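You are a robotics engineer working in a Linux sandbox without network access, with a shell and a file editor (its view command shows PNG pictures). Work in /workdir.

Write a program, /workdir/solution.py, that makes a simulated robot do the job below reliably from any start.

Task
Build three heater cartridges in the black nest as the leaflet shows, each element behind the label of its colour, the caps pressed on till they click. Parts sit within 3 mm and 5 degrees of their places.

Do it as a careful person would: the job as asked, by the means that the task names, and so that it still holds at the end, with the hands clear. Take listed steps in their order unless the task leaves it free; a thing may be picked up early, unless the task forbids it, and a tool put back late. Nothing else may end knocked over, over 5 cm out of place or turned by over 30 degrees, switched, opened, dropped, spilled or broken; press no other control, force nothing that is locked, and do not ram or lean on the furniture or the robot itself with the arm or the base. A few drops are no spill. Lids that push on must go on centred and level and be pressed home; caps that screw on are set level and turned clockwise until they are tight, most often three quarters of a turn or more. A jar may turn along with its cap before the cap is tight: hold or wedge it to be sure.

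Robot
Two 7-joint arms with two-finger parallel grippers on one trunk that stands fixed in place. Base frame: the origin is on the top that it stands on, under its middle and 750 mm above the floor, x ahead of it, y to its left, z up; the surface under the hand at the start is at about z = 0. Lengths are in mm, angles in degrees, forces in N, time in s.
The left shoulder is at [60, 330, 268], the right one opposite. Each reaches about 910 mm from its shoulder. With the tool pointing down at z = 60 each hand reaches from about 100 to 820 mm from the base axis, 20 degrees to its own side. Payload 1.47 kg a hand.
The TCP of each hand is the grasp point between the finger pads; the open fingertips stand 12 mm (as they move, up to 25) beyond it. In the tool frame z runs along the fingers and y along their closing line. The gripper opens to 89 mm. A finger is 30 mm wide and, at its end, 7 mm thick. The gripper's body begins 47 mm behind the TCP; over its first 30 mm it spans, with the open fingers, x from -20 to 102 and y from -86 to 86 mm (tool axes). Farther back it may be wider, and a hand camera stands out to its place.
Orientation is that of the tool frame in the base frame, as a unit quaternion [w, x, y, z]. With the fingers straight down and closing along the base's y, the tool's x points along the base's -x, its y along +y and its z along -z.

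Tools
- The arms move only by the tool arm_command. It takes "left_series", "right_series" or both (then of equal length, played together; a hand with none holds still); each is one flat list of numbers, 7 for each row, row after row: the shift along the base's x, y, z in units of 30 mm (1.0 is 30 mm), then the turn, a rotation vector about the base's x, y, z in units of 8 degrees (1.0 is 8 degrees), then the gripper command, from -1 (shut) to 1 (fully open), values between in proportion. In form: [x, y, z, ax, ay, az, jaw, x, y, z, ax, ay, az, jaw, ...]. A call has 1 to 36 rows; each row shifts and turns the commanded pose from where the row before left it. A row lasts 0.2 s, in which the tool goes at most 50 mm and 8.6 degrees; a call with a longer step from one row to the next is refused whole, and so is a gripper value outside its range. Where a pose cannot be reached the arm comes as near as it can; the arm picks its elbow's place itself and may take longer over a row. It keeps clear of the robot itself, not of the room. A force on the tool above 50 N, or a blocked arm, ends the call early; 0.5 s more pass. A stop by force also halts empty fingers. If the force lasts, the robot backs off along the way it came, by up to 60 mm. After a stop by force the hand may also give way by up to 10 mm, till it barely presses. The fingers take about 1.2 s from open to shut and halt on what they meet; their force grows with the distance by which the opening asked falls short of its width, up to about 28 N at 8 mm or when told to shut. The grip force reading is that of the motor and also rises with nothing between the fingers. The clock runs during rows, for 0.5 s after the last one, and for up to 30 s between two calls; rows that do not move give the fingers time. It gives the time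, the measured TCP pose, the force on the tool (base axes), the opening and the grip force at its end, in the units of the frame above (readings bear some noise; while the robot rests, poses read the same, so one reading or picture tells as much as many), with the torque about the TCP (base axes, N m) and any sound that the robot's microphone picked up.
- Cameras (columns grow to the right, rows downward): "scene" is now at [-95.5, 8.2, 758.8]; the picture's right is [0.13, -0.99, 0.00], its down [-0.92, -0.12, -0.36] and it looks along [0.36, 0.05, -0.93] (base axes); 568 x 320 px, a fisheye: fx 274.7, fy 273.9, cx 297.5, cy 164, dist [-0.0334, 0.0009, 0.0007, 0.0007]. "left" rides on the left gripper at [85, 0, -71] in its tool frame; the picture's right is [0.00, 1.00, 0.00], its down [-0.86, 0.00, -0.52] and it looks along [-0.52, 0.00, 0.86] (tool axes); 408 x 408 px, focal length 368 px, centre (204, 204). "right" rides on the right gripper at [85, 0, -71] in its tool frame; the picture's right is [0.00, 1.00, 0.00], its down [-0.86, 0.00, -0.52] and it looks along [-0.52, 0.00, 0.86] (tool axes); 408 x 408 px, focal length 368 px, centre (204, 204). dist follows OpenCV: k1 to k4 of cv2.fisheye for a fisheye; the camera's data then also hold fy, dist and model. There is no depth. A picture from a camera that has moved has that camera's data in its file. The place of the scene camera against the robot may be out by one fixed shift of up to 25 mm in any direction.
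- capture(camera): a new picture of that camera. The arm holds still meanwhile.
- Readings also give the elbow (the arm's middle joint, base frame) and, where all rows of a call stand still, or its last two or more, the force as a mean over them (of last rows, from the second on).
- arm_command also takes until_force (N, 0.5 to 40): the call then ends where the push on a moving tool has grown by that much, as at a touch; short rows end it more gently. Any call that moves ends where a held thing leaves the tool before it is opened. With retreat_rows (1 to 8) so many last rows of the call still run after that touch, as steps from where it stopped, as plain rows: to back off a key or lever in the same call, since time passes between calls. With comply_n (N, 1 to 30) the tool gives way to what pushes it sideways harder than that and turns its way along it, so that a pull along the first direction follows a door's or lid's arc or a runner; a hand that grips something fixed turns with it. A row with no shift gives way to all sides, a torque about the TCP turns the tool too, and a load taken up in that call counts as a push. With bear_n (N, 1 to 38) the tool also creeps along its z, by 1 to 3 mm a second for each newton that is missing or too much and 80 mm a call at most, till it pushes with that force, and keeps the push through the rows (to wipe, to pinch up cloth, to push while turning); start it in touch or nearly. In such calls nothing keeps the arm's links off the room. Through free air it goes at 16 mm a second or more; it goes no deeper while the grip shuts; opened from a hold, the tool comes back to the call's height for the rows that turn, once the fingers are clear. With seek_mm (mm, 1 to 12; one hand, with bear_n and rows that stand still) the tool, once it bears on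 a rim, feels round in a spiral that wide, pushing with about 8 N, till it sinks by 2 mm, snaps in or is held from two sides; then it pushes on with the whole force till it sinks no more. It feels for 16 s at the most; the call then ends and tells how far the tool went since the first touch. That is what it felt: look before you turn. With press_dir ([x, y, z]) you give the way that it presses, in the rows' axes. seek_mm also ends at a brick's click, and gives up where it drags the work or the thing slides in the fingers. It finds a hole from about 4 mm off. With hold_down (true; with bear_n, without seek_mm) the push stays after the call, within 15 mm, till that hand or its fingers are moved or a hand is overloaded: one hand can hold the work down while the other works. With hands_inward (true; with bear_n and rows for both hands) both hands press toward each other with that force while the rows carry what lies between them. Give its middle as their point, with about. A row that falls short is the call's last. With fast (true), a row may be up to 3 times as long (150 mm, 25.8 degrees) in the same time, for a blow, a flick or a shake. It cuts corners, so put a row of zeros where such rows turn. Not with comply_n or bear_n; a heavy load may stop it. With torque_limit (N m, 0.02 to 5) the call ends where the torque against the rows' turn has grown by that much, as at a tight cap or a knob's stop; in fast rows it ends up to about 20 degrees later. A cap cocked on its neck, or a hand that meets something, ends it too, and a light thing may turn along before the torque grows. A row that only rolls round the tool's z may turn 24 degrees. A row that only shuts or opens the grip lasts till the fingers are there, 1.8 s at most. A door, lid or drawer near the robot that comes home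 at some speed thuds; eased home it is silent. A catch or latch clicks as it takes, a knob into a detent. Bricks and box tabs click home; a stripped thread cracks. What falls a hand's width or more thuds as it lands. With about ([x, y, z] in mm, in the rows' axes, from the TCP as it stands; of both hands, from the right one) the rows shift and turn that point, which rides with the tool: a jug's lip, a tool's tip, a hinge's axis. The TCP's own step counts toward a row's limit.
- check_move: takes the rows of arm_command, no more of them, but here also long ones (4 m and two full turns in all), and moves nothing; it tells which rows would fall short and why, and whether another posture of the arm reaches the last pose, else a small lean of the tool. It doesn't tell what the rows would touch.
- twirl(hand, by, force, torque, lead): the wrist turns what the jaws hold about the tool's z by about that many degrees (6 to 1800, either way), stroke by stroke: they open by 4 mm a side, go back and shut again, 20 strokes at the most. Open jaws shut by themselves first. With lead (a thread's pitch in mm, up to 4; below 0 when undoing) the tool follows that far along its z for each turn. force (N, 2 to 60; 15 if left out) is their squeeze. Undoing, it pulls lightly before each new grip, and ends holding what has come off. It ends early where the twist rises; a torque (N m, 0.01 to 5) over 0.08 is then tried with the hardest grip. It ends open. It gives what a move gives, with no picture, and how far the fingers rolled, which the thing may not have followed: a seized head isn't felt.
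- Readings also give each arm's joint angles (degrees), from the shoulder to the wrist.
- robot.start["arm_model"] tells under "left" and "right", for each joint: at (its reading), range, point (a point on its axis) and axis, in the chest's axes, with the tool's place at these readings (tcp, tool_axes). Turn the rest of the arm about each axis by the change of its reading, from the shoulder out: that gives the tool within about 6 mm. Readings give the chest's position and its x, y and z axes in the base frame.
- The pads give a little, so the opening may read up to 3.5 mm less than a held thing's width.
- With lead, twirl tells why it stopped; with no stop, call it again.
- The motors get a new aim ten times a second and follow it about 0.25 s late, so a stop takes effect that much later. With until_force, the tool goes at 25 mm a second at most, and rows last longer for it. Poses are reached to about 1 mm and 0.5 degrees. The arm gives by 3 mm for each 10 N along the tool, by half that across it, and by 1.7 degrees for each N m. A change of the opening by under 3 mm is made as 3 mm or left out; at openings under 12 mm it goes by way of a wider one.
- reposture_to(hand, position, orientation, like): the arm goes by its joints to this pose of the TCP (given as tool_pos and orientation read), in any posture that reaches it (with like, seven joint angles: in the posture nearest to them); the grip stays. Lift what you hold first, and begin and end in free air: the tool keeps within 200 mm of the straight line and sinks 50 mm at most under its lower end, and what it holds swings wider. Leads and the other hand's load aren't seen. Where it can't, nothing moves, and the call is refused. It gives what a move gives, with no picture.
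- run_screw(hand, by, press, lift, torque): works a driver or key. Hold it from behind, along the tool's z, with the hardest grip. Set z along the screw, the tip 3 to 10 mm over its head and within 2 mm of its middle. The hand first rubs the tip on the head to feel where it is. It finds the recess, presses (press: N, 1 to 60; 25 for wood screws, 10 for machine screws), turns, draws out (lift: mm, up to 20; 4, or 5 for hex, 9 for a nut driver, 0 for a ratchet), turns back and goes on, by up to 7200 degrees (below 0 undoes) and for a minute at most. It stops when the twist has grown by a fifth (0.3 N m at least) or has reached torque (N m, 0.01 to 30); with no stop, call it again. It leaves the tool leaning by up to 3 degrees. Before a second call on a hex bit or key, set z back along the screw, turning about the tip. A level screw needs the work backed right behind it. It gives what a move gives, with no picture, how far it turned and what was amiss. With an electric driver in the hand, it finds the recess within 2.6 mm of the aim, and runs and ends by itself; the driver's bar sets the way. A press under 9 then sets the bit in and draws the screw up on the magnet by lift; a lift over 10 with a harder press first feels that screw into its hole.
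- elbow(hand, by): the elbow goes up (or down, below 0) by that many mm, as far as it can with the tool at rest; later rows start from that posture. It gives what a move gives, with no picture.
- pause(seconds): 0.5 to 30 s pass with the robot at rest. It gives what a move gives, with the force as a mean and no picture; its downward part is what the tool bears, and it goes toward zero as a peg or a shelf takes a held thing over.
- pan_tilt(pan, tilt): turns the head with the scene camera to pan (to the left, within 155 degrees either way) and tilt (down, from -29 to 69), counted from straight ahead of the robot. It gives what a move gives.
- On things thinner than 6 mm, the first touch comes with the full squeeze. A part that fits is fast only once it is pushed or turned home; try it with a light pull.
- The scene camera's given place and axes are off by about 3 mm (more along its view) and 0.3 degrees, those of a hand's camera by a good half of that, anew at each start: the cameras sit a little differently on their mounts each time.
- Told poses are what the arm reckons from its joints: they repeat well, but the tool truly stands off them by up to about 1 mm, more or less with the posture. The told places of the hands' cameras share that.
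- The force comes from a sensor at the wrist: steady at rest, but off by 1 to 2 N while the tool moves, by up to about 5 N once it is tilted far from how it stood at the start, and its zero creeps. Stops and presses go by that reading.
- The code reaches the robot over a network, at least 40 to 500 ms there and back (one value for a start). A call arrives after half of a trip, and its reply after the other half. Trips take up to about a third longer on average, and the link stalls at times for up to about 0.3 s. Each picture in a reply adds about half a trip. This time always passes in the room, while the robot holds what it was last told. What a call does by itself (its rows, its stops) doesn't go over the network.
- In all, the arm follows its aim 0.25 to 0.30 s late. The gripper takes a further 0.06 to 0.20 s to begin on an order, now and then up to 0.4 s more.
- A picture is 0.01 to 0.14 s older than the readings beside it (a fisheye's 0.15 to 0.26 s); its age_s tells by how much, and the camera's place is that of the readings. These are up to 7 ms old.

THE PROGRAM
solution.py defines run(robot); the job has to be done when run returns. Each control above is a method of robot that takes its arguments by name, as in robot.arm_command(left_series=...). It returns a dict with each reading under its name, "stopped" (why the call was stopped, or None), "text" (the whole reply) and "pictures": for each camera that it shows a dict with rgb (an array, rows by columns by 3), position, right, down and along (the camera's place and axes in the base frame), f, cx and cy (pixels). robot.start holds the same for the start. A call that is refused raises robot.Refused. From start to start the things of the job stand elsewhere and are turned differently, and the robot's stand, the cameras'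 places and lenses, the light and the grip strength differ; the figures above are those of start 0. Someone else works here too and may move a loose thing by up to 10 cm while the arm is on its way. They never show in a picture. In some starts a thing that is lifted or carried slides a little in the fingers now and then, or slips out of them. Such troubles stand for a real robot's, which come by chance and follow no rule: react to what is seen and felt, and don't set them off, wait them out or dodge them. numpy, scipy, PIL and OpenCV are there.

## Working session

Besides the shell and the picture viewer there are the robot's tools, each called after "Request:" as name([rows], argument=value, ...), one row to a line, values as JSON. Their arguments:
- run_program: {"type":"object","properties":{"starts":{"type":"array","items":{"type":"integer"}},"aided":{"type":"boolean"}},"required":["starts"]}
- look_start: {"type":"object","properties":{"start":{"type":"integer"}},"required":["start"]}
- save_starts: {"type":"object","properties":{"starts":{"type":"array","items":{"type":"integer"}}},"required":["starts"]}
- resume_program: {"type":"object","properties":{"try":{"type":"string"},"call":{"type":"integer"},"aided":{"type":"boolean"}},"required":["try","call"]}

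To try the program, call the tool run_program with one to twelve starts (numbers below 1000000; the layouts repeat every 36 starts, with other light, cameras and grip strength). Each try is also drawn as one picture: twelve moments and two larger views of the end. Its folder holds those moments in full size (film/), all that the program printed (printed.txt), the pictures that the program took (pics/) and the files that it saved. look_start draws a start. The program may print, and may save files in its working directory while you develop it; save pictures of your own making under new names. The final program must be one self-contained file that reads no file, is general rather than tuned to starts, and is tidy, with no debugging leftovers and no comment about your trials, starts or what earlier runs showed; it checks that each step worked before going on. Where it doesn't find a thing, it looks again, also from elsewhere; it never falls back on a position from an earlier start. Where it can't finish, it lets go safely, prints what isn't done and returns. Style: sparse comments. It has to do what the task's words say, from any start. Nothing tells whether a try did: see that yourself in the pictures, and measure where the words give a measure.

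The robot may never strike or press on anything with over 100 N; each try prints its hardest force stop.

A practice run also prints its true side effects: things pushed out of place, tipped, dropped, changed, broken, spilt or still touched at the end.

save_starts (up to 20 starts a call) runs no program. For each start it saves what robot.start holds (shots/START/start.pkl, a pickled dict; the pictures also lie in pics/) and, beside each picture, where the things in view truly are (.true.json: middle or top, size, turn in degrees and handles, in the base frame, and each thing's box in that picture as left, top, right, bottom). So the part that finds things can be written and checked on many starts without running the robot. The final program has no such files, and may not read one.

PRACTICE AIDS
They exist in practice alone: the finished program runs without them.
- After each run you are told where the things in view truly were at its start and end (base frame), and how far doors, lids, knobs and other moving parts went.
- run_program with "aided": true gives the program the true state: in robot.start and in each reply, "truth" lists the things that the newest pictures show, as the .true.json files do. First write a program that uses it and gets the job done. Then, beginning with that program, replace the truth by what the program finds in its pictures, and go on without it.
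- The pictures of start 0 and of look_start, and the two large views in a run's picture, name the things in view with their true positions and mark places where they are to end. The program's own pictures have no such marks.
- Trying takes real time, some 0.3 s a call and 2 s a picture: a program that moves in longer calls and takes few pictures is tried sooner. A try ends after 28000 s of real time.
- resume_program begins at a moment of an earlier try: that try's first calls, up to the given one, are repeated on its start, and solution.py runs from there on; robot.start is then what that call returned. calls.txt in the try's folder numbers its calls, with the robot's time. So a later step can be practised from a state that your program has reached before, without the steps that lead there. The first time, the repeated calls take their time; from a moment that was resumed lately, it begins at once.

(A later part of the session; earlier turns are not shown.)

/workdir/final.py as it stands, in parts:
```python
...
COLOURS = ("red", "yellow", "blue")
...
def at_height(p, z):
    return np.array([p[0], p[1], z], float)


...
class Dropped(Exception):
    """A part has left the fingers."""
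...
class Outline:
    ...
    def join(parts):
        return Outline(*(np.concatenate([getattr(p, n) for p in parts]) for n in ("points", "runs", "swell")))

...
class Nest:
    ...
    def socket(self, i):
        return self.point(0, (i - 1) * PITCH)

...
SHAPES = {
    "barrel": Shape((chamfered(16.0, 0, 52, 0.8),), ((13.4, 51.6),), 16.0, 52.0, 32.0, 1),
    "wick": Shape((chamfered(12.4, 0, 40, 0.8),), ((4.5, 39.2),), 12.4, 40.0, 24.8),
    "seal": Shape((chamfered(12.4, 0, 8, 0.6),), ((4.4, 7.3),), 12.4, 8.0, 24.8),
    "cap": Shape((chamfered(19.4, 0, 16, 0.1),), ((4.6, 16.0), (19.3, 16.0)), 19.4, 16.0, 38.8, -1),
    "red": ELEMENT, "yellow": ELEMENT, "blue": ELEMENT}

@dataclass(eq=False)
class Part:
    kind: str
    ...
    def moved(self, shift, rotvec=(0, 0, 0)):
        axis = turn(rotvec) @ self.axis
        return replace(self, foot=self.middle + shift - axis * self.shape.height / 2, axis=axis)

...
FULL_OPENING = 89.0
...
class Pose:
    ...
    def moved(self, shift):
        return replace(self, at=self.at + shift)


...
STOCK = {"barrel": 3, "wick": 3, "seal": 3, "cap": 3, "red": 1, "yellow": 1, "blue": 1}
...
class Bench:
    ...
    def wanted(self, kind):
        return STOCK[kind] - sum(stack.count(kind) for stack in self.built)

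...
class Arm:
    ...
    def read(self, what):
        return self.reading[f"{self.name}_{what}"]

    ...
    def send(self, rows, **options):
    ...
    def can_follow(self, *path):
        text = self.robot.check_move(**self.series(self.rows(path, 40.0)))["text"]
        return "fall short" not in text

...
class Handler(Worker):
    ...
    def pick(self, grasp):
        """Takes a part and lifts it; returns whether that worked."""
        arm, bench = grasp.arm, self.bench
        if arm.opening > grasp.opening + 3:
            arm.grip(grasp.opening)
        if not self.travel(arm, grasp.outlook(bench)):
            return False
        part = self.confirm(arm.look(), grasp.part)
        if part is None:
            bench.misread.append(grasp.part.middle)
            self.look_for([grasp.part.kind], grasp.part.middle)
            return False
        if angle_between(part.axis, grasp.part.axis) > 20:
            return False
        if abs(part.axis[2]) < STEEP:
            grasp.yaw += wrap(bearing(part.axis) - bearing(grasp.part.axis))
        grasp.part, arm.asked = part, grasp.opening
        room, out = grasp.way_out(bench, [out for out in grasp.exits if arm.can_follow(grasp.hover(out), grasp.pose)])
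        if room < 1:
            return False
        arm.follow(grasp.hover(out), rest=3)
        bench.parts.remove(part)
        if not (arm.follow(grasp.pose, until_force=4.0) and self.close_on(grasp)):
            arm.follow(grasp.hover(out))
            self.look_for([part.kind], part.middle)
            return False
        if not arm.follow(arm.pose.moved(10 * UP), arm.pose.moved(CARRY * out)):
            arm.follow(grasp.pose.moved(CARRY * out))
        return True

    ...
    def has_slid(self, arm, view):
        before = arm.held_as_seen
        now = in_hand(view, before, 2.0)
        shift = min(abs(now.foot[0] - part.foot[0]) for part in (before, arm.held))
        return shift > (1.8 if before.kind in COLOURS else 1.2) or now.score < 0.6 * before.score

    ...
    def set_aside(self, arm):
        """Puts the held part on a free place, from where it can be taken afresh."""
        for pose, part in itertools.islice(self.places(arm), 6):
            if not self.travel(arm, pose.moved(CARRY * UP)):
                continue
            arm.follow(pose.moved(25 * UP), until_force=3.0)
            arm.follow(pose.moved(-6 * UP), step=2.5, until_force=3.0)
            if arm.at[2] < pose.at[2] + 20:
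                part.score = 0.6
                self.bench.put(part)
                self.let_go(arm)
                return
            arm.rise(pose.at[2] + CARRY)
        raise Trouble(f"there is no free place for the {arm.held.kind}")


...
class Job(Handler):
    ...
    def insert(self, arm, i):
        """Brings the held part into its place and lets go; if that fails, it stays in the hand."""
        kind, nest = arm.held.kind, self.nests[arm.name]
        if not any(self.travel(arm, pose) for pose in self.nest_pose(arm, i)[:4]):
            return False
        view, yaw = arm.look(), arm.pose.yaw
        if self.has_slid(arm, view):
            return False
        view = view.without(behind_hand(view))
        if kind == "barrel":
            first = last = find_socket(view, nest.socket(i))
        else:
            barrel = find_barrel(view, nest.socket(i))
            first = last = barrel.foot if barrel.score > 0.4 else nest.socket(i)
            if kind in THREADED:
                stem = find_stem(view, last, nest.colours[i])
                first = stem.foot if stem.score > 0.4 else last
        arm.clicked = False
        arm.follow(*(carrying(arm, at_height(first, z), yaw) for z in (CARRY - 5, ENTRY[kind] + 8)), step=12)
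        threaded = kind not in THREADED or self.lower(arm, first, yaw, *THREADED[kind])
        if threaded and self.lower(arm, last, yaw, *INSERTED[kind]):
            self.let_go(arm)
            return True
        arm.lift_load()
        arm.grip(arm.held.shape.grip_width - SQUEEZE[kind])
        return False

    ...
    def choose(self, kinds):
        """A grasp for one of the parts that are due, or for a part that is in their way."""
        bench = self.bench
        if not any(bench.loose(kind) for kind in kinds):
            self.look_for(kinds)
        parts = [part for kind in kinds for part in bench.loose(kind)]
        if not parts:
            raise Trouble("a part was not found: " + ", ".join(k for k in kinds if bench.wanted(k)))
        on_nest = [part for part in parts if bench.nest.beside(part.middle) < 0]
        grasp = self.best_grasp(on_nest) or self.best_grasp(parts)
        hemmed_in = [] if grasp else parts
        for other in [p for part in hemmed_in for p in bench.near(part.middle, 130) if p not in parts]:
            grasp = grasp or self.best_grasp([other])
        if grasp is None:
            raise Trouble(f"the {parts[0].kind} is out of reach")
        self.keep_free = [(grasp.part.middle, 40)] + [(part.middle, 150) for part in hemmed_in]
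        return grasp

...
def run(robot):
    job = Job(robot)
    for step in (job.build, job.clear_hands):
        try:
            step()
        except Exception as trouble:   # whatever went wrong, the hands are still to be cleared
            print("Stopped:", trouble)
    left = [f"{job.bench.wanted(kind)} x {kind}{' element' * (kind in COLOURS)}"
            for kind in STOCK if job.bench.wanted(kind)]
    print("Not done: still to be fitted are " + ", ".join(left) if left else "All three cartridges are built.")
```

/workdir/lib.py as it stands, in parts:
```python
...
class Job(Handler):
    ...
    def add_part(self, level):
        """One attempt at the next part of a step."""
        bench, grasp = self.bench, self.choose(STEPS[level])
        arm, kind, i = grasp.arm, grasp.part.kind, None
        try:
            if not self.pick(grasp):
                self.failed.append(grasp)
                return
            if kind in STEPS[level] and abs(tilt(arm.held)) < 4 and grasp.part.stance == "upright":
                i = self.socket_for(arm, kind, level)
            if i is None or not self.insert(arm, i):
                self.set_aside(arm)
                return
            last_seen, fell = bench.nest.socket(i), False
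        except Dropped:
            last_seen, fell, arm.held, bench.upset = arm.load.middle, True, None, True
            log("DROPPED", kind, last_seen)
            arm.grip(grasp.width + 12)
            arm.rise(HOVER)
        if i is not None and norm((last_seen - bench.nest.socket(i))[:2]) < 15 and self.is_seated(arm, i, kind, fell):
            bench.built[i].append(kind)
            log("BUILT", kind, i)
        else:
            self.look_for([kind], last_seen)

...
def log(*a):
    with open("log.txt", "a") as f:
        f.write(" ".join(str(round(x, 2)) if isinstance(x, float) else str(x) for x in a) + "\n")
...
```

Request:
run_program(starts=[320,321,322,323,324,325,326,327,328,329,330,331])

```text
start 320: the program ran to its end; ended at 589 s after 395 calls; force stops 0; side effects: none; picture: runs/027_start320/film.png
truly, at the start (base frame, mm): cartridge barrel middle [374.0, 264.0, 26.0], turned 35.0 degrees; red heater element middle [405.0, 339.0, 33.0], turned -121.0 degrees; wick tube middle [348.0, 85.0, 20.0], turned -68.0 degrees; silicone seal middle [469.0, 109.0, 4.0], turned 47.0 degrees; yellow heater element middle [307.0, 359.0, 33.0], turned -48.0 degrees; wick tube middle [126.0, 42.0, 20.0], turned 74.0 degrees; silicone seal middle [459.0, 52.0, 4.0], turned -179.0 degrees; cartridge barrel middle [524.0, 333.0, 26.0], turned 80.0 degrees; blue heater element middle [177.0, 317.0, 33.0], turned -133.0 degrees; wick tube middle [187.0, 10.0, 20.0], turned -12.0 degrees; silicone seal middle [564.0, -198.0, 4.0], turned -87.0 degrees; end cap middle [148.0, -190.0, 8.0], turned 178.0 degrees; end cap middle [275.0, -160.0, 8.0], turned -165.0 degrees; end cap middle [291.0, -72.0, 8.0], turned -124.0 degrees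; leaflet middle [613.0, 74.0, 133.0], turned -86.0 degrees
truly, at the end (base frame, mm): cartridge barrel middle [297.0, 182.0, 32.0], turned 13.0 degrees; red heater element middle [297.0, 183.0, 43.0], turned -154.0 degrees; wick tube middle [298.0, 58.0, 35.0], turned -87.0 degrees; silicone seal middle [298.0, 183.0, 59.0], turned 86.0 degrees; cartridge barrel middle [297.0, 58.0, 32.0], turned 1.0 degrees; yellow heater element middle [298.0, 120.0, 43.0], turned -97.0 degrees; wick tube middle [298.0, 120.0, 35.0], turned 108.0 degrees; silicone seal middle [298.0, 120.0, 59.0], turned -177.0 degrees; cartridge barrel middle [297.0, 120.0, 32.0], turned 36.0 degrees; blue heater element middle [298.0, 58.0, 43.0], turned -175.0 degrees; wick tube middle [298.0, 182.0, 35.0], turned 32.0 degrees; end cap middle [297.0, 182.0, 59.0], turned -176.0 degrees; end cap middle [297.0, 58.0, 59.0], turned -144.0 degrees; end cap middle [297.0, 120.0, 59.0], turned -111.0 degrees; stock carton middle [647.0, -400.0, 50.0], turned -87.0 degrees
All three cartridges are built.

start 321: the program ran to its end; ended at 632 s after 385 calls; force stops 0; side effects: none; picture: runs/027_start321/film.png
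truly, at the start (base frame, mm): cartridge barrel middle [390.0, 101.0, 26.0], turned -126.0 degrees; red heater element middle [327.0, 380.0, 33.0], turned -105.0 degrees; wick tube middle [202.0, 239.0, 20.0], turned -8.0 degrees; silicone seal middle [427.0, -55.0, 4.0], turned 78.0 degrees; cartridge barrel middle [471.0, 198.0, 26.0], turned 4.0 degrees; yellow heater element middle [347.0, 277.0, 33.0], turned -109.0 degrees; wick tube middle [343.0, -247.0, 20.0], turned 69.0 degrees; silicone seal middle [139.0, -280.0, 4.0], turned -16.0 degrees; cartridge barrel middle [242.0, -16.0, 26.0], turned 151.0 degrees; blue heater element middle [289.0, 308.0, 33.0], turned 17.0 degrees; wick tube middle [214.0, 106.0, 20.0], turned -42.0 degrees; silicone seal middle [421.0, 27.0, 4.0], turned -45.0 degrees; end cap middle [94.0, -157.0, 8.0], turned -83.0 degrees; end cap middle [233.0, -108.0, 8.0], turned -113.0 degrees; end cap middle [403.0, -217.0, 8.0], turned -96.0 degrees; leaflet middle [621.0, 36.0, 133.0], turned -89.0 degrees
truly, at the end (base frame, mm): cartridge barrel middle [297.0, 121.0, 32.0], turned -133.0 degrees; wick tube middle [297.0, 120.0, 35.0], turned 29.0 degrees; silicone seal middle [297.0, 120.0, 59.0], turned 84.0 degrees; cartridge barrel middle [297.0, 58.0, 32.0], turned -11.0 degrees; yellow heater element middle [297.0, 120.0, 43.0], turned -140.0 degrees; wick tube middle [297.0, 59.0, 35.0], turned 94.0 degrees; cartridge barrel middle [297.0, 182.0, 32.0], turned -180.0 degrees; wick tube middle [297.0, 181.0, 35.0], turned -23.0 degrees; silicone seal middle [297.0, 181.0, 59.0], turned -37.0 degrees; end cap middle [297.0, 182.0, 59.0], turned -97.0 degrees; end cap middle [297.0, 58.0, 59.0], turned -108.0 degrees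; end cap middle [297.0, 121.0, 59.0], turned -53.0 degrees; stock carton middle [647.0, -400.0, 50.0], turned -87.0 degrees
All three cartridges are built.

start 322: the program ran to its end; ended at 665 s after 372 calls; force stops 0; side effects: none; picture: runs/027_start322/film.png
truly, at the start (base frame, mm): cartridge barrel middle [185.0, 68.0, 26.0], turned -28.0 degrees; red heater element middle [296.0, 319.0, 33.0], turned -108.0 degrees; wick tube middle [354.0, 36.0, 20.0], turned -176.0 degrees; silicone seal middle [350.0, -147.0, 4.0], turned 127.0 degrees; cartridge barrel middle [483.0, 343.0, 26.0], turned 5.0 degrees; yellow heater element middle [261.0, 181.0, 33.0], turned -94.0 degrees; wick tube middle [426.0, 31.0, 20.0], turned -157.0 degrees; silicone seal middle [135.0, -86.0, 4.0], turned 158.0 degrees; cartridge barrel middle [347.0, 227.0, 26.0], turned 151.0 degrees; blue heater element middle [354.0, 306.0, 33.0], turned -98.0 degrees; wick tube middle [148.0, -161.0, 20.0], turned -55.0 degrees; silicone seal middle [232.0, -190.0, 4.0], turned 163.0 degrees; end cap middle [326.0, -244.0, 8.0], turned -68.0 degrees; end cap middle [214.0, -295.0, 8.0], turned -60.0 degrees; end cap middle [379.0, -338.0, 8.0], turned -76.0 degrees; leaflet middle [623.0, 101.0, 133.0], turned -90.0 degrees
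truly, at the end (base frame, mm): cartridge barrel middle [297.0, 82.0, 32.0], turned -9.0 degrees; red heater element middle [297.0, 82.0, 43.0], turned -151.0 degrees; wick tube middle [298.0, 20.0, 35.0], turned -169.0 degrees; cartridge barrel middle [297.0, -42.0, 32.0], turned -54.0 degrees; yellow heater element middle [297.0, 20.0, 43.0], turned -110.0 degrees; wick tube middle [297.0, 83.0, 35.0], turned -147.0 degrees; silicone seal middle [297.0, 20.0, 59.0], turned 141.0 degrees; cartridge barrel middle [297.0, 20.0, 32.0], turned 117.0 degrees; blue heater element middle [298.0, -42.0, 43.0], turned -152.0 degrees; end cap middle [297.0, -42.0, 59.0], turned -36.0 degrees; end cap middle [297.0, 82.0, 59.0], turned -14.0 degrees; end cap middle [297.0, 20.0, 59.0], turned -20.0 degrees; stock carton middle [647.0, -500.0, 50.0], turned -87.0 degrees
All three cartridges are built.

start 323: the program ran to its end; ended at 623 s after 405 calls; force stops 0; side effects: none; picture: runs/027_start323/film.png
truly, at the start (base frame, mm): cartridge barrel middle [463.0, 388.0, 26.0], turned -32.0 degrees; red heater element middle [351.0, 228.0, 33.0], turned -105.0 degrees; wick tube middle [182.0, -32.0, 20.0], turned 97.0 degrees; cartridge barrel middle [292.0, 244.0, 26.0], turned 163.0 degrees; yellow heater element middle [381.0, 318.0, 33.0], turned -149.0 degrees; wick tube middle [421.0, -326.0, 20.0], turned 163.0 degrees; silicone seal middle [367.0, 71.0, 4.0], turned -21.0 degrees; cartridge barrel middle [117.0, 140.0, 26.0], turned 117.0 degrees; blue heater element middle [209.0, 310.0, 33.0], turned -75.0 degrees; wick tube middle [355.0, -196.0, 20.0], turned -167.0 degrees; silicone seal middle [384.0, 137.0, 4.0], turned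 55.0 degrees; end cap middle [98.0, -204.0, 8.0], turned -101.0 degrees; end cap middle [266.0, -196.0, 8.0], turned 80.0 degrees; end cap middle [310.0, -265.0, 8.0], turned -100.0 degrees; leaflet middle [580.0, 104.0, 133.0], turned -103.0 degrees
truly, at the end (base frame, mm): cartridge barrel middle [297.0, 70.0, 32.0], turned -88.0 degrees; red heater element middle [298.0, 132.0, 43.0], turned -127.0 degrees; wick tube middle [298.0, 133.0, 35.0], turned 106.0 degrees; silicone seal middle [298.0, 132.0, 59.0], turned -158.0 degrees; cartridge barrel middle [297.0, 132.0, 32.0], turned 156.0 degrees; yellow heater element middle [297.0, 71.0, 43.0], turned 168.0 degrees; cartridge barrel middle [297.0, 8.0, 32.0], turned 139.0 degrees; silicone seal middle [297.0, 8.0, 59.0], turned 54.0 degrees; end cap middle [297.0, 132.0, 59.0], turned -111.0 degrees; end cap middle [297.0, 8.0, 59.0], turned 102.0 degrees; end cap middle [297.0, 70.0, 59.0], turned -56.0 degrees; stock carton middle [647.0, -450.0, 50.0], turned -87.0 degrees
All three cartridges are built.

start 324: the program ran to its end; ended at 572 s after 377 calls; force stops 0; side effects: none; picture: runs/027_start324/film.png
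truly, at the start (base frame, mm): cartridge barrel middle [225.0, 56.0, 26.0], turned -167.0 degrees; red heater element middle [360.0, 68.0, 33.0], turned -92.0 degrees; wick tube middle [170.0, 29.0, 20.0], turned 40.0 degrees; silicone seal middle [195.0, -132.0, 4.0], turned 59.0 degrees; cartridge barrel middle [424.0, 140.0, 26.0], turned 142.0 degrees; yellow heater element middle [277.0, 219.0, 33.0], turned -115.0 degrees; wick tube middle [445.0, 14.0, 20.0], turned -176.0 degrees; silicone seal middle [390.0, -11.0, 4.0], turned 133.0 degrees; cartridge barrel middle [389.0, -255.0, 26.0], turned -82.0 degrees; blue heater element middle [152.0, 121.0, 33.0], turned 10.0 degrees; wick tube middle [47.0, -199.0, 20.0], turned 178.0 degrees; silicone seal middle [367.0, -106.0, 4.0], turned -11.0 degrees; end cap middle [208.0, -295.0, 8.0], turned -76.0 degrees; end cap middle [310.0, -435.0, 8.0], turned -69.0 degrees; end cap middle [366.0, -351.0, 8.0], turned -162.0 degrees; leaflet middle [618.0, -71.0, 133.0], turned -87.0 degrees
truly, at the end (base frame, mm): cartridge barrel middle [297.0, -18.0, 32.0], turned -116.0 degrees; red heater element middle [298.0, -18.0, 43.0], turned -105.0 degrees; wick tube middle [298.0, -18.0, 35.0], turned 39.0 degrees; cartridge barrel middle [297.0, -80.0, 32.0], turned 135.0 degrees; yellow heater element middle [297.0, -80.0, 43.0], turned -147.0 degrees; wick tube middle [297.0, -80.0, 35.0], turned 149.0 degrees; silicone seal middle [298.0, -17.0, 59.0], turned 142.0 degrees; cartridge barrel middle [297.0, -142.0, 32.0], turned -57.0 degrees; blue heater element middle [298.0, -142.0, 43.0], turned 13.0 degrees; silicone seal middle [297.0, -80.0, 59.0], turned 31.0 degrees; end cap middle [297.0, -18.0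, 59.0], turned -36.0 degrees; end cap middle [297.0, -142.0, 59.0], turned -8.0 degrees; end cap middle [297.0, -80.0, 59.0], turned -112.0 degrees
All three cartridges are built.

start 325: the program ran to its end; ended at 664 s after 402 calls; force stops 0; side effects: none; picture: runs/027_start325/film.png
truly, at the start (base frame, mm): cartridge barrel middle [169.0, -48.0, 26.0], turned -105.0 degrees; red heater element middle [288.0, 205.0, 33.0], turned -68.0 degrees; silicone seal middle [276.0, -299.0, 4.0], turned 84.0 degrees; cartridge barrel middle [99.0, 62.0, 26.0], turned -148.0 degrees; yellow heater element middle [446.0, 260.0, 33.0], turned -85.0 degrees; wick tube middle [134.0, -108.0, 20.0], turned 14.0 degrees; silicone seal middle [469.0, -413.0, 4.0], turned 178.0 degrees; cartridge barrel middle [285.0, 370.0, 26.0], turned -169.0 degrees; blue heater element middle [153.0, 180.0, 33.0], turned -107.0 degrees; wick tube middle [217.0, 19.0, 20.0], turned -18.0 degrees; end cap middle [199.0, -314.0, 8.0], turned -103.0 degrees; end cap middle [389.0, -270.0, 8.0], turned -53.0 degrees; end cap middle [280.0, -362.0, 8.0], turned -80.0 degrees; leaflet middle [612.0, -128.0, 133.0], turned -95.0 degrees; stock carton middle [647.0, -550.0, 50.0], turned -87.0 degrees
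truly, at the end (base frame, mm): cartridge barrel middle [297.0, -30.0, 32.0], turned -87.0 degrees; cartridge barrel middle [297.0, -92.0, 32.0], turned 112.0 degrees; cartridge barrel middle [297.0, 32.0, 32.0], turned 128.0 degrees; blue heater element middle [296.0, -92.0, 43.0], turned -110.0 degrees; wick tube middle [298.0, -30.0, 35.0], turned -29.0 degrees; silicone seal middle [298.0, -30.0, 59.0], turned 133.0 degrees; end cap middle [297.0, 32.0, 59.0], turned -52.0 degrees; end cap middle [297.0, -30.0, 59.0], turned -11.0 degrees; end cap middle [297.0, -92.0, 59.0], turned -27.0 degrees; leaflet middle [612.0, -128.0, 133.0], turned -95.0 degrees; stock carton middle [647.0, -550.0, 50.0], turned -87.0 degrees
All three cartridges are built.

start 326: the program ran to its end; ended at 706 s after 410 calls; force stops 0; side effects: none; picture: runs/027_start326/film.png
truly, at the start (base frame, mm): cartridge barrel middle [399.0, 476.0, 26.0], turned 72.0 degrees; wick tube middle [341.0, -8.0, 20.0], turned -126.0 degrees; silicone seal middle [247.0, -82.0, 4.0], turned -147.0 degrees; cartridge barrel middle [380.0, 200.0, 26.0], turned 41.0 degrees; yellow heater element middle [330.0, 271.0, 33.0], turned -120.0 degrees; wick tube middle [291.0, -153.0, 20.0], turned 11.0 degrees; silicone seal middle [216.0, 97.0, 4.0], turned 113.0 degrees; cartridge barrel middle [149.0, 122.0, 26.0], turned 36.0 degrees; wick tube middle [262.0, 282.0, 20.0], turned -180.0 degrees; silicone seal middle [429.0, 77.0, 4.0], turned 153.0 degrees; end cap middle [99.0, -105.0, 8.0], turned -94.0 degrees; end cap middle [347.0, -98.0, 8.0], turned -76.0 degrees; end cap middle [345.0, -226.0, 8.0], turned -132.0 degrees; leaflet middle [579.0, 48.0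, 133.0], turned -87.0 degrees
truly, at the end (base frame, mm): cartridge barrel middle [297.0, 120.0, 32.0], turned 17.0 degrees; red heater element middle [297.0, 181.0, 43.0], turned -144.0 degrees; wick tube middle [297.0, 119.0, 35.0], turned -95.0 degrees; silicone seal middle [297.0, 182.0, 59.0], turned -126.0 degrees; cartridge barrel middle [297.0, 58.0, 32.0], turned 13.0 degrees; yellow heater element middle [297.0, 119.0, 43.0], turned -127.0 degrees; wick tube middle [298.0, 59.0, 35.0], turned 12.0 degrees; silicone seal middle [297.0, 120.0, 59.0], turned 138.0 degrees; cartridge barrel middle [297.0, 182.0, 32.0], turned 69.0 degrees; blue heater element middle [297.0, 59.0, 43.0], turned -153.0 degrees; silicone seal middle [297.0, 59.0, 59.0], turned 177.0 degrees; end cap middle [297.0, 182.0, 59.0], turned -109.0 degrees; end cap middle [297.0, 120.0, 59.0], turned -55.0 degrees; end cap middle [297.0, 58.0, 59.0], turned -94.0 degrees; stock carton middle [647.0, -400.0, 50.0], turned -87.0 degrees
All three cartridges are built.

start 327: the program ran to its end; ended at 639 s after 399 calls; force stops 0; side effects: none; picture: runs/027_start327/film.png
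truly, at the start (base frame, mm): cartridge barrel middle [271.0, 149.0, 26.0], turned 72.0 degrees; red heater element middle [199.0, 116.0, 33.0], turned -43.0 degrees; wick tube middle [426.0, -457.0, 20.0], turned 12.0 degrees; cartridge barrel middle [336.0, 154.0, 26.0], turned 101.0 degrees; yellow heater element middle [454.0, 134.0, 33.0], turned -72.0 degrees; wick tube middle [450.0, -59.0, 20.0], turned 165.0 degrees; silicone seal middle [421.0, -312.0, 4.0], turned -45.0 degrees; cartridge barrel middle [199.0, -67.0, 26.0], turned -63.0 degrees; blue heater element middle [121.0, 186.0, 33.0], turned -83.0 degrees; wick tube middle [179.0, -264.0, 20.0], turned -141.0 degrees; silicone seal middle [337.0, -210.0, 4.0], turned 47.0 degrees; end cap middle [236.0, -387.0, 8.0], turned -127.0 degrees; end cap middle [414.0, -256.0, 8.0], turned -91.0 degrees; end cap middle [337.0, -352.0, 8.0], turned -92.0 degrees; leaflet middle [615.0, -78.0, 133.0], turned -93.0 degrees; stock carton middle [647.0, -550.0, 50.0], turned -87.0 degrees
truly, at the end (base frame, mm): cartridge barrel middle [297.0, 32.0, 32.0], turned 61.0 degrees; cartridge barrel middle [297.0, -30.0, 32.0], turned 80.0 degrees; cartridge barrel middle [297.0, -91.0, 32.0], turned -53.0 degrees; blue heater element middle [297.0, -92.0, 43.0], turned -77.0 degrees; end cap middle [297.0, 32.0, 59.0], turned -53.0 degrees; end cap middle [297.0, -30.0, 59.0], turned -81.0 degrees; end cap middle [297.0, -91.0, 59.0], turned -42.0 degrees; stock carton middle [647.0, -550.0, 50.0], turned -87.0 degrees
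All three cartridges are built.

start 328: the program ran to its end; ended at 658 s after 382 calls; force stops 0; side effects: none; picture: runs/027_start328/film.png
truly, at the start (base frame, mm): cartridge barrel middle [361.0, 124.0, 26.0], turned 108.0 degrees; red heater element middle [445.0, 190.0, 33.0], turned 112.0 degrees; wick tube middle [391.0, 33.0, 20.0], turned 86.0 degrees; silicone seal middle [290.0, -281.0, 4.0], turned -43.0 degrees; cartridge barrel middle [219.0, 139.0, 26.0], turned -123.0 degrees; yellow heater element middle [315.0, 292.0, 33.0], turned -76.0 degrees; wick tube middle [280.0, -393.0, 20.0], turned -47.0 degrees; silicone seal middle [430.0, -70.0, 4.0], turned 19.0 degrees; cartridge barrel middle [446.0, 307.0, 26.0], turned 15.0 degrees; blue heater element middle [164.0, 265.0, 33.0], turned -44.0 degrees; wick tube middle [425.0, -192.0, 20.0], turned -43.0 degrees; silicone seal middle [416.0, 94.0, 4.0], turned -137.0 degrees; end cap middle [114.0, -202.0, 8.0], turned -60.0 degrees; end cap middle [188.0, -225.0, 8.0], turned -102.0 degrees; end cap middle [303.0, -335.0, 8.0], turned -82.0 degrees; leaflet middle [599.0, -91.0, 133.0], turned -91.0 degrees
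truly, at the end (base frame, mm): cartridge barrel middle [297.0, -42.0, 32.0], turned 85.0 degrees; red heater element middle [298.0, 81.0, 43.0], turned 86.0 degrees; wick tube middle [297.0, 20.0, 35.0], turned 87.0 degrees; cartridge barrel middle [297.0, 81.0, 32.0], turned -120.0 degrees; cartridge barrel middle [297.0, 20.0, 32.0], turned -31.0 degrees; blue heater element middle [298.0, -42.0, 43.0], turned -69.0 degrees; end cap middle [297.0, 81.0, 59.0], turned -67.0 degrees; end cap middle [297.0, 20.0, 59.0], turned -55.0 degrees; end cap middle [297.0, -42.0, 59.0], turned -30.0 degrees; stock carton middle [647.0, -500.0, 50.0], turned -87.0 degrees; leaflet middle [599.0, -91.0, 133.0], turned -91.0 degrees
All three cartridges are built.

start 329: the program ran to its end; ended at 616 s after 404 calls; force stops 0; side effects: none; picture: runs/027_start329/film.png
truly, at the start (base frame, mm): cartridge barrel middle [237.0, -69.0, 26.0], turned 24.0 degrees; red heater element middle [239.0, 152.0, 33.0], turned -129.0 degrees; wick tube middle [286.0, -202.0, 20.0], turned 158.0 degrees; silicone seal middle [223.0, -10.0, 4.0], turned 40.0 degrees; cartridge barrel middle [396.0, 13.0, 26.0], turned -143.0 degrees; yellow heater element middle [447.0, 226.0, 33.0], turned -94.0 degrees; wick tube middle [337.0, -369.0, 20.0], turned -140.0 degrees; silicone seal middle [440.0, -404.0, 4.0], turned -18.0 degrees; cartridge barrel middle [286.0, 218.0, 26.0], turned -53.0 degrees; blue heater element middle [182.0, 326.0, 33.0], turned -153.0 degrees; wick tube middle [86.0, -146.0, 20.0], turned 153.0 degrees; silicone seal middle [424.0, 129.0, 4.0], turned -30.0 degrees; end cap middle [234.0, -269.0, 8.0], turned -53.0 degrees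; end cap middle [311.0, -273.0, 8.0], turned -112.0 degrees; end cap middle [486.0, -300.0, 8.0], turned -124.0 degrees; leaflet middle [622.0, 4.0, 133.0], turned -90.0 degrees
truly, at the end (base frame, mm): cartridge barrel middle [297.0, -42.0, 32.0], turned 20.0 degrees; red heater element middle [297.0, 83.0, 43.0], turned -130.0 degrees; wick tube middle [297.0, -42.0, 35.0], turned 179.0 degrees; silicone seal middle [298.0, 20.0, 59.0], turned 83.0 degrees; cartridge barrel middle [297.0, 20.0, 32.0], turned -153.0 degrees; yellow heater element middle [298.0, 21.0, 43.0], turned -132.0 degrees; wick tube middle [297.0, 21.0, 35.0], turned -65.0 degrees; silicone seal middle [298.0, -42.0, 59.0], turned 43.0 degrees; cartridge barrel middle [297.0, 83.0, 32.0], turned -73.0 degrees; blue heater element middle [297.0, -41.0, 43.0], turned 151.0 degrees; wick tube middle [296.0, 83.0, 35.0], turned 137.0 degrees; silicone seal middle [297.0, 83.0, 59.0], turned -47.0 degrees; end cap middle [297.0, 83.0, 59.0], turned -12.0 degrees; end cap middle [297.0, -42.0, 59.0], turned -75.0 degrees; end cap middle [297.0, 20.0, 59.0], turned -73.0 degrees; stock carton middle [647.0, -500.0, 50.0], turned -87.0 degrees
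All three cartridges are built.

start 330: the program ran to its end; ended at 697 s after 390 calls; force stops 0; side effects: none; picture: runs/027_start330/film.png
truly, at the start (base frame, mm): cartridge barrel middle [391.0, 103.0, 26.0], turned -71.0 degrees; red heater element middle [429.0, 353.0, 33.0], turned -56.0 degrees; wick tube middle [431.0, 8.0, 20.0], turned 106.0 degrees; silicone seal middle [197.0, 40.0, 4.0], turned -178.0 degrees; yellow heater element middle [270.0, 321.0, 33.0], turned -71.0 degrees; wick tube middle [150.0, -54.0, 20.0], turned 1.0 degrees; silicone seal middle [409.0, 178.0, 4.0], turned 173.0 degrees; cartridge barrel middle [349.0, 255.0, 26.0], turned 146.0 degrees; blue heater element middle [214.0, 281.0, 33.0], turned -6.0 degrees; wick tube middle [449.0, -62.0, 20.0], turned -115.0 degrees; silicone seal middle [376.0, -10.0, 4.0], turned -93.0 degrees; end cap middle [117.0, -128.0, 8.0], turned -77.0 degrees; end cap middle [220.0, -188.0, 8.0], turned -110.0 degrees; end cap middle [350.0, -148.0, 8.0], turned 98.0 degrees; leaflet middle [619.0, -55.0, 133.0], turned -94.0 degrees
truly, at the end (base frame, mm): cartridge barrel middle [297.0, 70.0, 32.0], turned -83.0 degrees; red heater element middle [297.0, 131.0, 43.0], turned -84.0 degrees; wick tube middle [297.0, 70.0, 35.0], turned 67.0 degrees; silicone seal middle [297.0, 131.0, 59.0], turned -157.0 degrees; yellow heater element middle [298.0, 70.0, 43.0], turned -99.0 degrees; wick tube middle [297.0, 131.0, 35.0], turned 51.0 degrees; silicone seal middle [297.0, 70.0, 59.0], turned 148.0 degrees; cartridge barrel middle [297.0, 132.0, 32.0], turned 142.0 degrees; end cap middle [297.0, 70.0, 59.0], turned -90.0 degrees; end cap middle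 [297.0, 132.0, 59.0], turned -77.0 degrees; end cap middle [297.0, 8.0, 59.0], turned 122.0 degrees; stock carton middle [647.0, -450.0, 50.0], turned -87.0 degrees
All three cartridges are built.

start 331: the program ran to its end; ended at 619 s after 374 calls; force stops 0; side effects: none; picture: runs/027_start331/film.png
truly, at the start (base frame, mm): cartridge barrel middle [271.0, 193.0, 26.0], turned -155.0 degrees; red heater element middle [302.0, 252.0, 33.0], turned -89.0 degrees; wick tube middle [205.0, -24.0, 20.0], turned -7.0 degrees; cartridge barrel middle [379.0, 182.0, 26.0], turned -74.0 degrees; yellow heater element middle [462.0, 312.0, 33.0], turned -37.0 degrees; wick tube middle [392.0, -156.0, 20.0], turned 48.0 degrees; silicone seal middle [48.0, -230.0, 4.0], turned -100.0 degrees; cartridge barrel middle [192.0, 68.0, 26.0], turned -66.0 degrees; blue heater element middle [84.0, 210.0, 33.0], turned -50.0 degrees; wick tube middle [248.0, -142.0, 20.0], turned -68.0 degrees; silicone seal middle [408.0, -62.0, 4.0], turned 150.0 degrees; end cap middle [264.0, -224.0, 8.0], turned -101.0 degrees; end cap middle [399.0, -229.0, 8.0], turned 39.0 degrees; end cap middle [298.0, -310.0, 8.0], turned -98.0 degrees; leaflet middle [556.0, 43.0, 133.0], turned -89.0 degrees; stock carton middle [647.0, -500.0, 50.0], turned -87.0 degrees
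truly, at the end (base frame, mm): cartridge barrel middle [297.0, 82.0, 32.0], turned -166.0 degrees; red heater element middle [297.0, 83.0, 43.0], turned -111.0 degrees; silicone seal middle [297.0, 20.0, 59.0], turned -103.0 degrees; cartridge barrel middle [297.0, -42.0, 32.0], turned -107.0 degrees; yellow heater element middle [297.0, 20.0, 43.0], turned -93.0 degrees; wick tube middle [297.0, 21.0, 35.0], turned 80.0 degrees; cartridge barrel middle [297.0, 20.0, 32.0], turned -58.0 degrees; blue heater element middle [297.0, -42.0, 43.0], turned -28.0 degrees; wick tube middle [297.0, -41.0, 35.0], turned -56.0 degrees; silicone seal middle [297.0, 82.0, 59.0], turned 176.0 degrees; end cap middle [297.0, -42.0, 59.0], turned -78.0 degrees; end cap middle [297.0, 82.0, 59.0], turned 82.0 degrees; end cap middle [297.0, 20.0, 59.0], turned -47.0 degrees; stock carton middle [647.0, -500.0, 50.0], turned -87.0 degrees
All three cartridges are built.
```

```bash
cd /workdir; ls runs/027_start320; head -c 700 runs/027_start320/calls.txt; echo; tail -n 4 runs/027_start320/calls.txt | cut -c1-250; for d in runs/027_*; do echo "$d snap $(grep -c snap $d/calls.txt) left $(grep -c 'left the' $d/calls.txt) thud $(grep -c thud $d/calls.txt)"; done
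```

```text
calls.txt
film
film.png
pics
printed.txt
solution.py
1 1.6 s arm_command
2 3.2 s arm_command
3 4.0 s arm_command
4 5.8 s reposture_to
5 5.8 s capture
6 8.0 s reposture_to
7 8.1 s capture
8 10.2 s reposture_to
9 10.3 s capture
10 12.4 s reposture_to
11 12.5 s capture
12 14.6 s reposture_to
13 14.7 s capture
14 17.3 s reposture_to
15 17.3 s capture
16 20.2 s reposture_to
17 20.3 s capture
18 22.4 s reposture_to
19 22.5 s capture
20 24.6 s reposture_to
21 24.7 s capture
22 26.9 s reposture_to
23 26.9 s capture
24 30.1 s reposture_to
25 32.6 s reposture_to
26 32.6 s capture
27 34.6 s reposture_to
28 34.7 s capture
29 37.9 s reposture_to
30 37.9 s capture
31 41.1 s reposture_to
32 41.1 s capture
33 43.8 s reposture_to
34 45.9 s reposture_to
35 45.9
392 585.0 s arm_command
393 586.0 s arm_command
394 586.9 s arm_command
395 589.0 s reposture_to
runs/027_start320 snap 0 left 0 thud 0
runs/027_start321 snap 0 left 0 thud 0
runs/027_start322 snap 0 left 0 thud 0
runs/027_start323 snap 0 left 0 thud 0
runs/027_start324 snap 0 left 0 thud 0
runs/027_start325 snap 0 left 0 thud 0
runs/027_start326 snap 0 left 0 thud 0
runs/027_start327 snap 0 left 0 thud 0
runs/027_start328 snap 0 left 0 thud 0
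runs/027_start329 snap 0 left 0 thud 0
runs/027_start330 snap 0 left 0 thud 0
runs/027_start331 snap 0 left 0 thud 0
```

View /workdir/runs/027_start327/film.png

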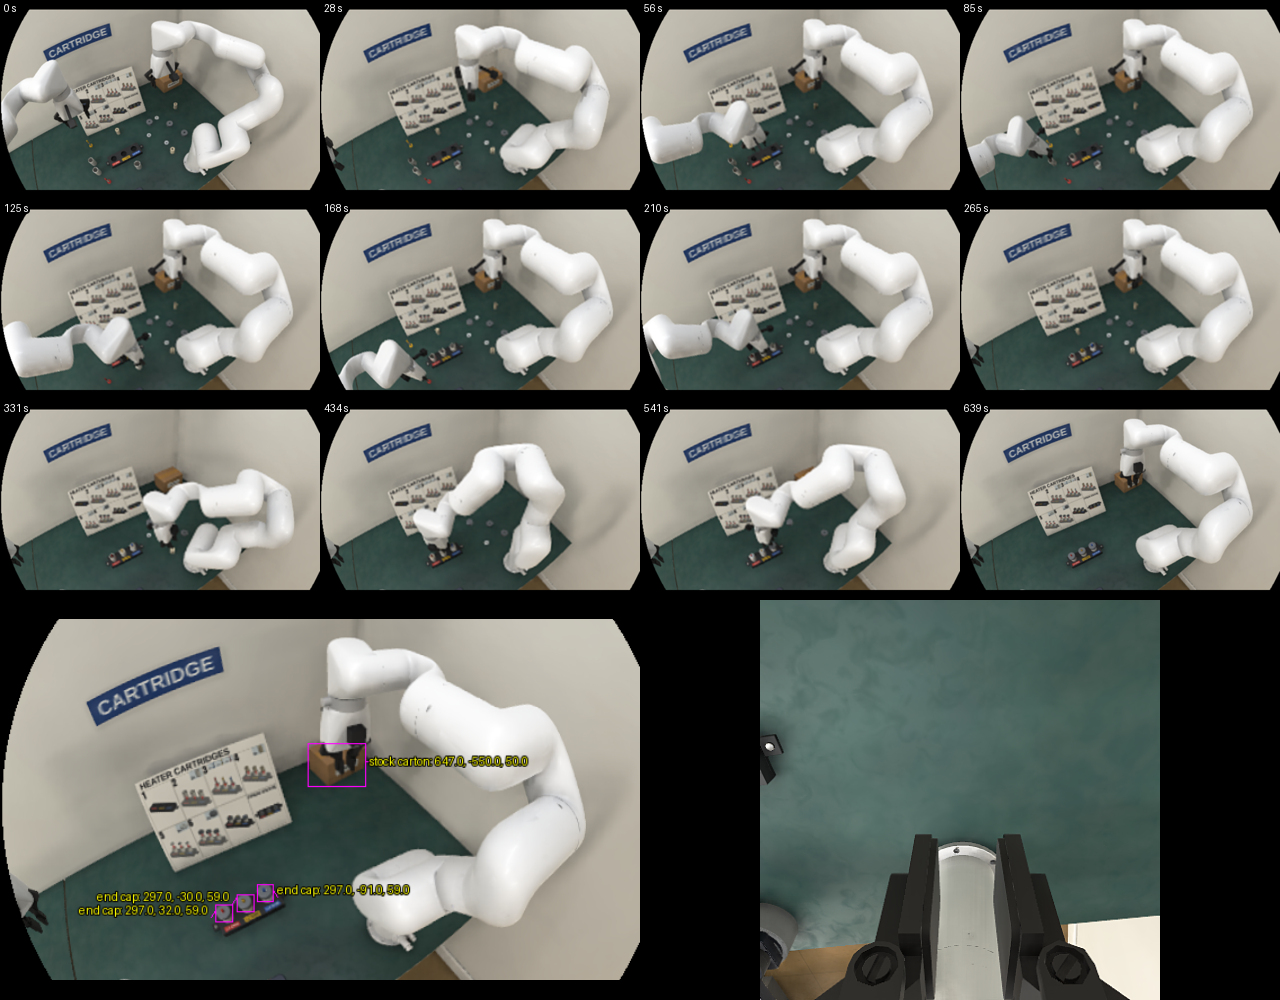

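```bash
cd /workdir; cp final.py final_027.py; python3 - <<'E'
p='src/50_job.py'; s=open(p).read()
def sub(a,b):
    global s
    assert s.count(a)==1,a
    s=s.replace(a,b)
sub('''            log("DROPPED", kind, last_seen)
''','''            print(f"The {name_of(kind)} has slipped out of the fingers.")
            log("DROPPED", kind, last_seen)
''')
sub('''        if self.has_slid(arm, view):
''','''        if self.has_slid(arm, view):
            print(f"The {name_of(kind)} has slid in the fingers and is taken afresh.")
''')
sub('''            bench.misread.append(grasp.part.middle)
''','''            print(f"The {name_of(grasp.part.kind)} is not where it was seen.")
            bench.misread.append(grasp.part.middle)
''')
sub('''    left = [f"{job.bench.wanted(kind)} x {kind}{' element' * (kind in COLOURS)}"
            for kind in STOCK if job.bench.wanted(kind)]
''','''    left = [f"{job.bench.wanted(kind)} x {name_of(kind)}" for kind in STOCK if job.bench.wanted(kind)]
''')
sub('''for the {arm.held.kind}")''','''for the {name_of(arm.held.kind)}")''')
sub('''", ".join(k for k in kinds if bench.wanted(k)))''','''", ".join(name_of(k) for k in kinds if bench.wanted(k)))''')
sub('''f"the {parts[0].kind} is out of reach"''','''f"the {name_of(parts[0].kind)} is out of reach"''')
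open(p,'w').write(s)
p='src/30_parts.py'; s=open(p).read()
sub('''@dataclass(eq=False)
class Part:''','''def name_of(kind):
    return f"{kind} element" if kind in COLOURS else kind


@dataclass(eq=False)
class Part:''')
open(p,'w').write(s)
E
cat > dev/x_mid.py <<'E'

_Job = Job
class Job(_Job):
    """lets three parts fall somewhere between their place and the nest"""
    def __init__(self, robot):
        super().__init__(robot)
        self.rng = np.random.default_rng(int(abs(robot.start["pictures"]["scene"]["rgb"].astype(int).sum())) % 100000)
        self.n = -1
        self.when = {int(self.rng.integers(0, 3)), int(self.rng.integers(4, 7)), int(self.rng.integers(8, 16))}
    def insert(self, arm, i):
        self.n += 1
        if self.n not in self.when:
            return super().insert(arm, i)
        kind, rng, held, here = arm.held.kind, self.rng, arm.held, arm.pose
        way = at_height(self.nests[arm.name].socket(i) - arm.at, 0)
        share = rng.uniform(0.15, 0.8)
        goal = here.moved(way * share)
        rows = arm.rows([goal], rng.uniform(15, 35)) if arm.can_follow(goal) else arm.rows([here] * 2)
        k = max(len(rows) - 4, 0)
        arm.asked = SHAPES[kind].grip_width + 5
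        rows = [r[:6] + [r[6] if n < k else 2 * arm.asked / FULL_OPENING - 1] for n, r in enumerate(rows)]
        arm.held = None
        arm.send(rows + [[0.0] * 6 + rows[-1][6:]] * 3)
        arm.held = held
        log("XDROP", kind, share, i)
        raise Dropped(arm)
E
sh mk.sh; cat lib.py dev/x_mid.py > solution.py; python3 -c "import solution"
```

```text
(no output)
```

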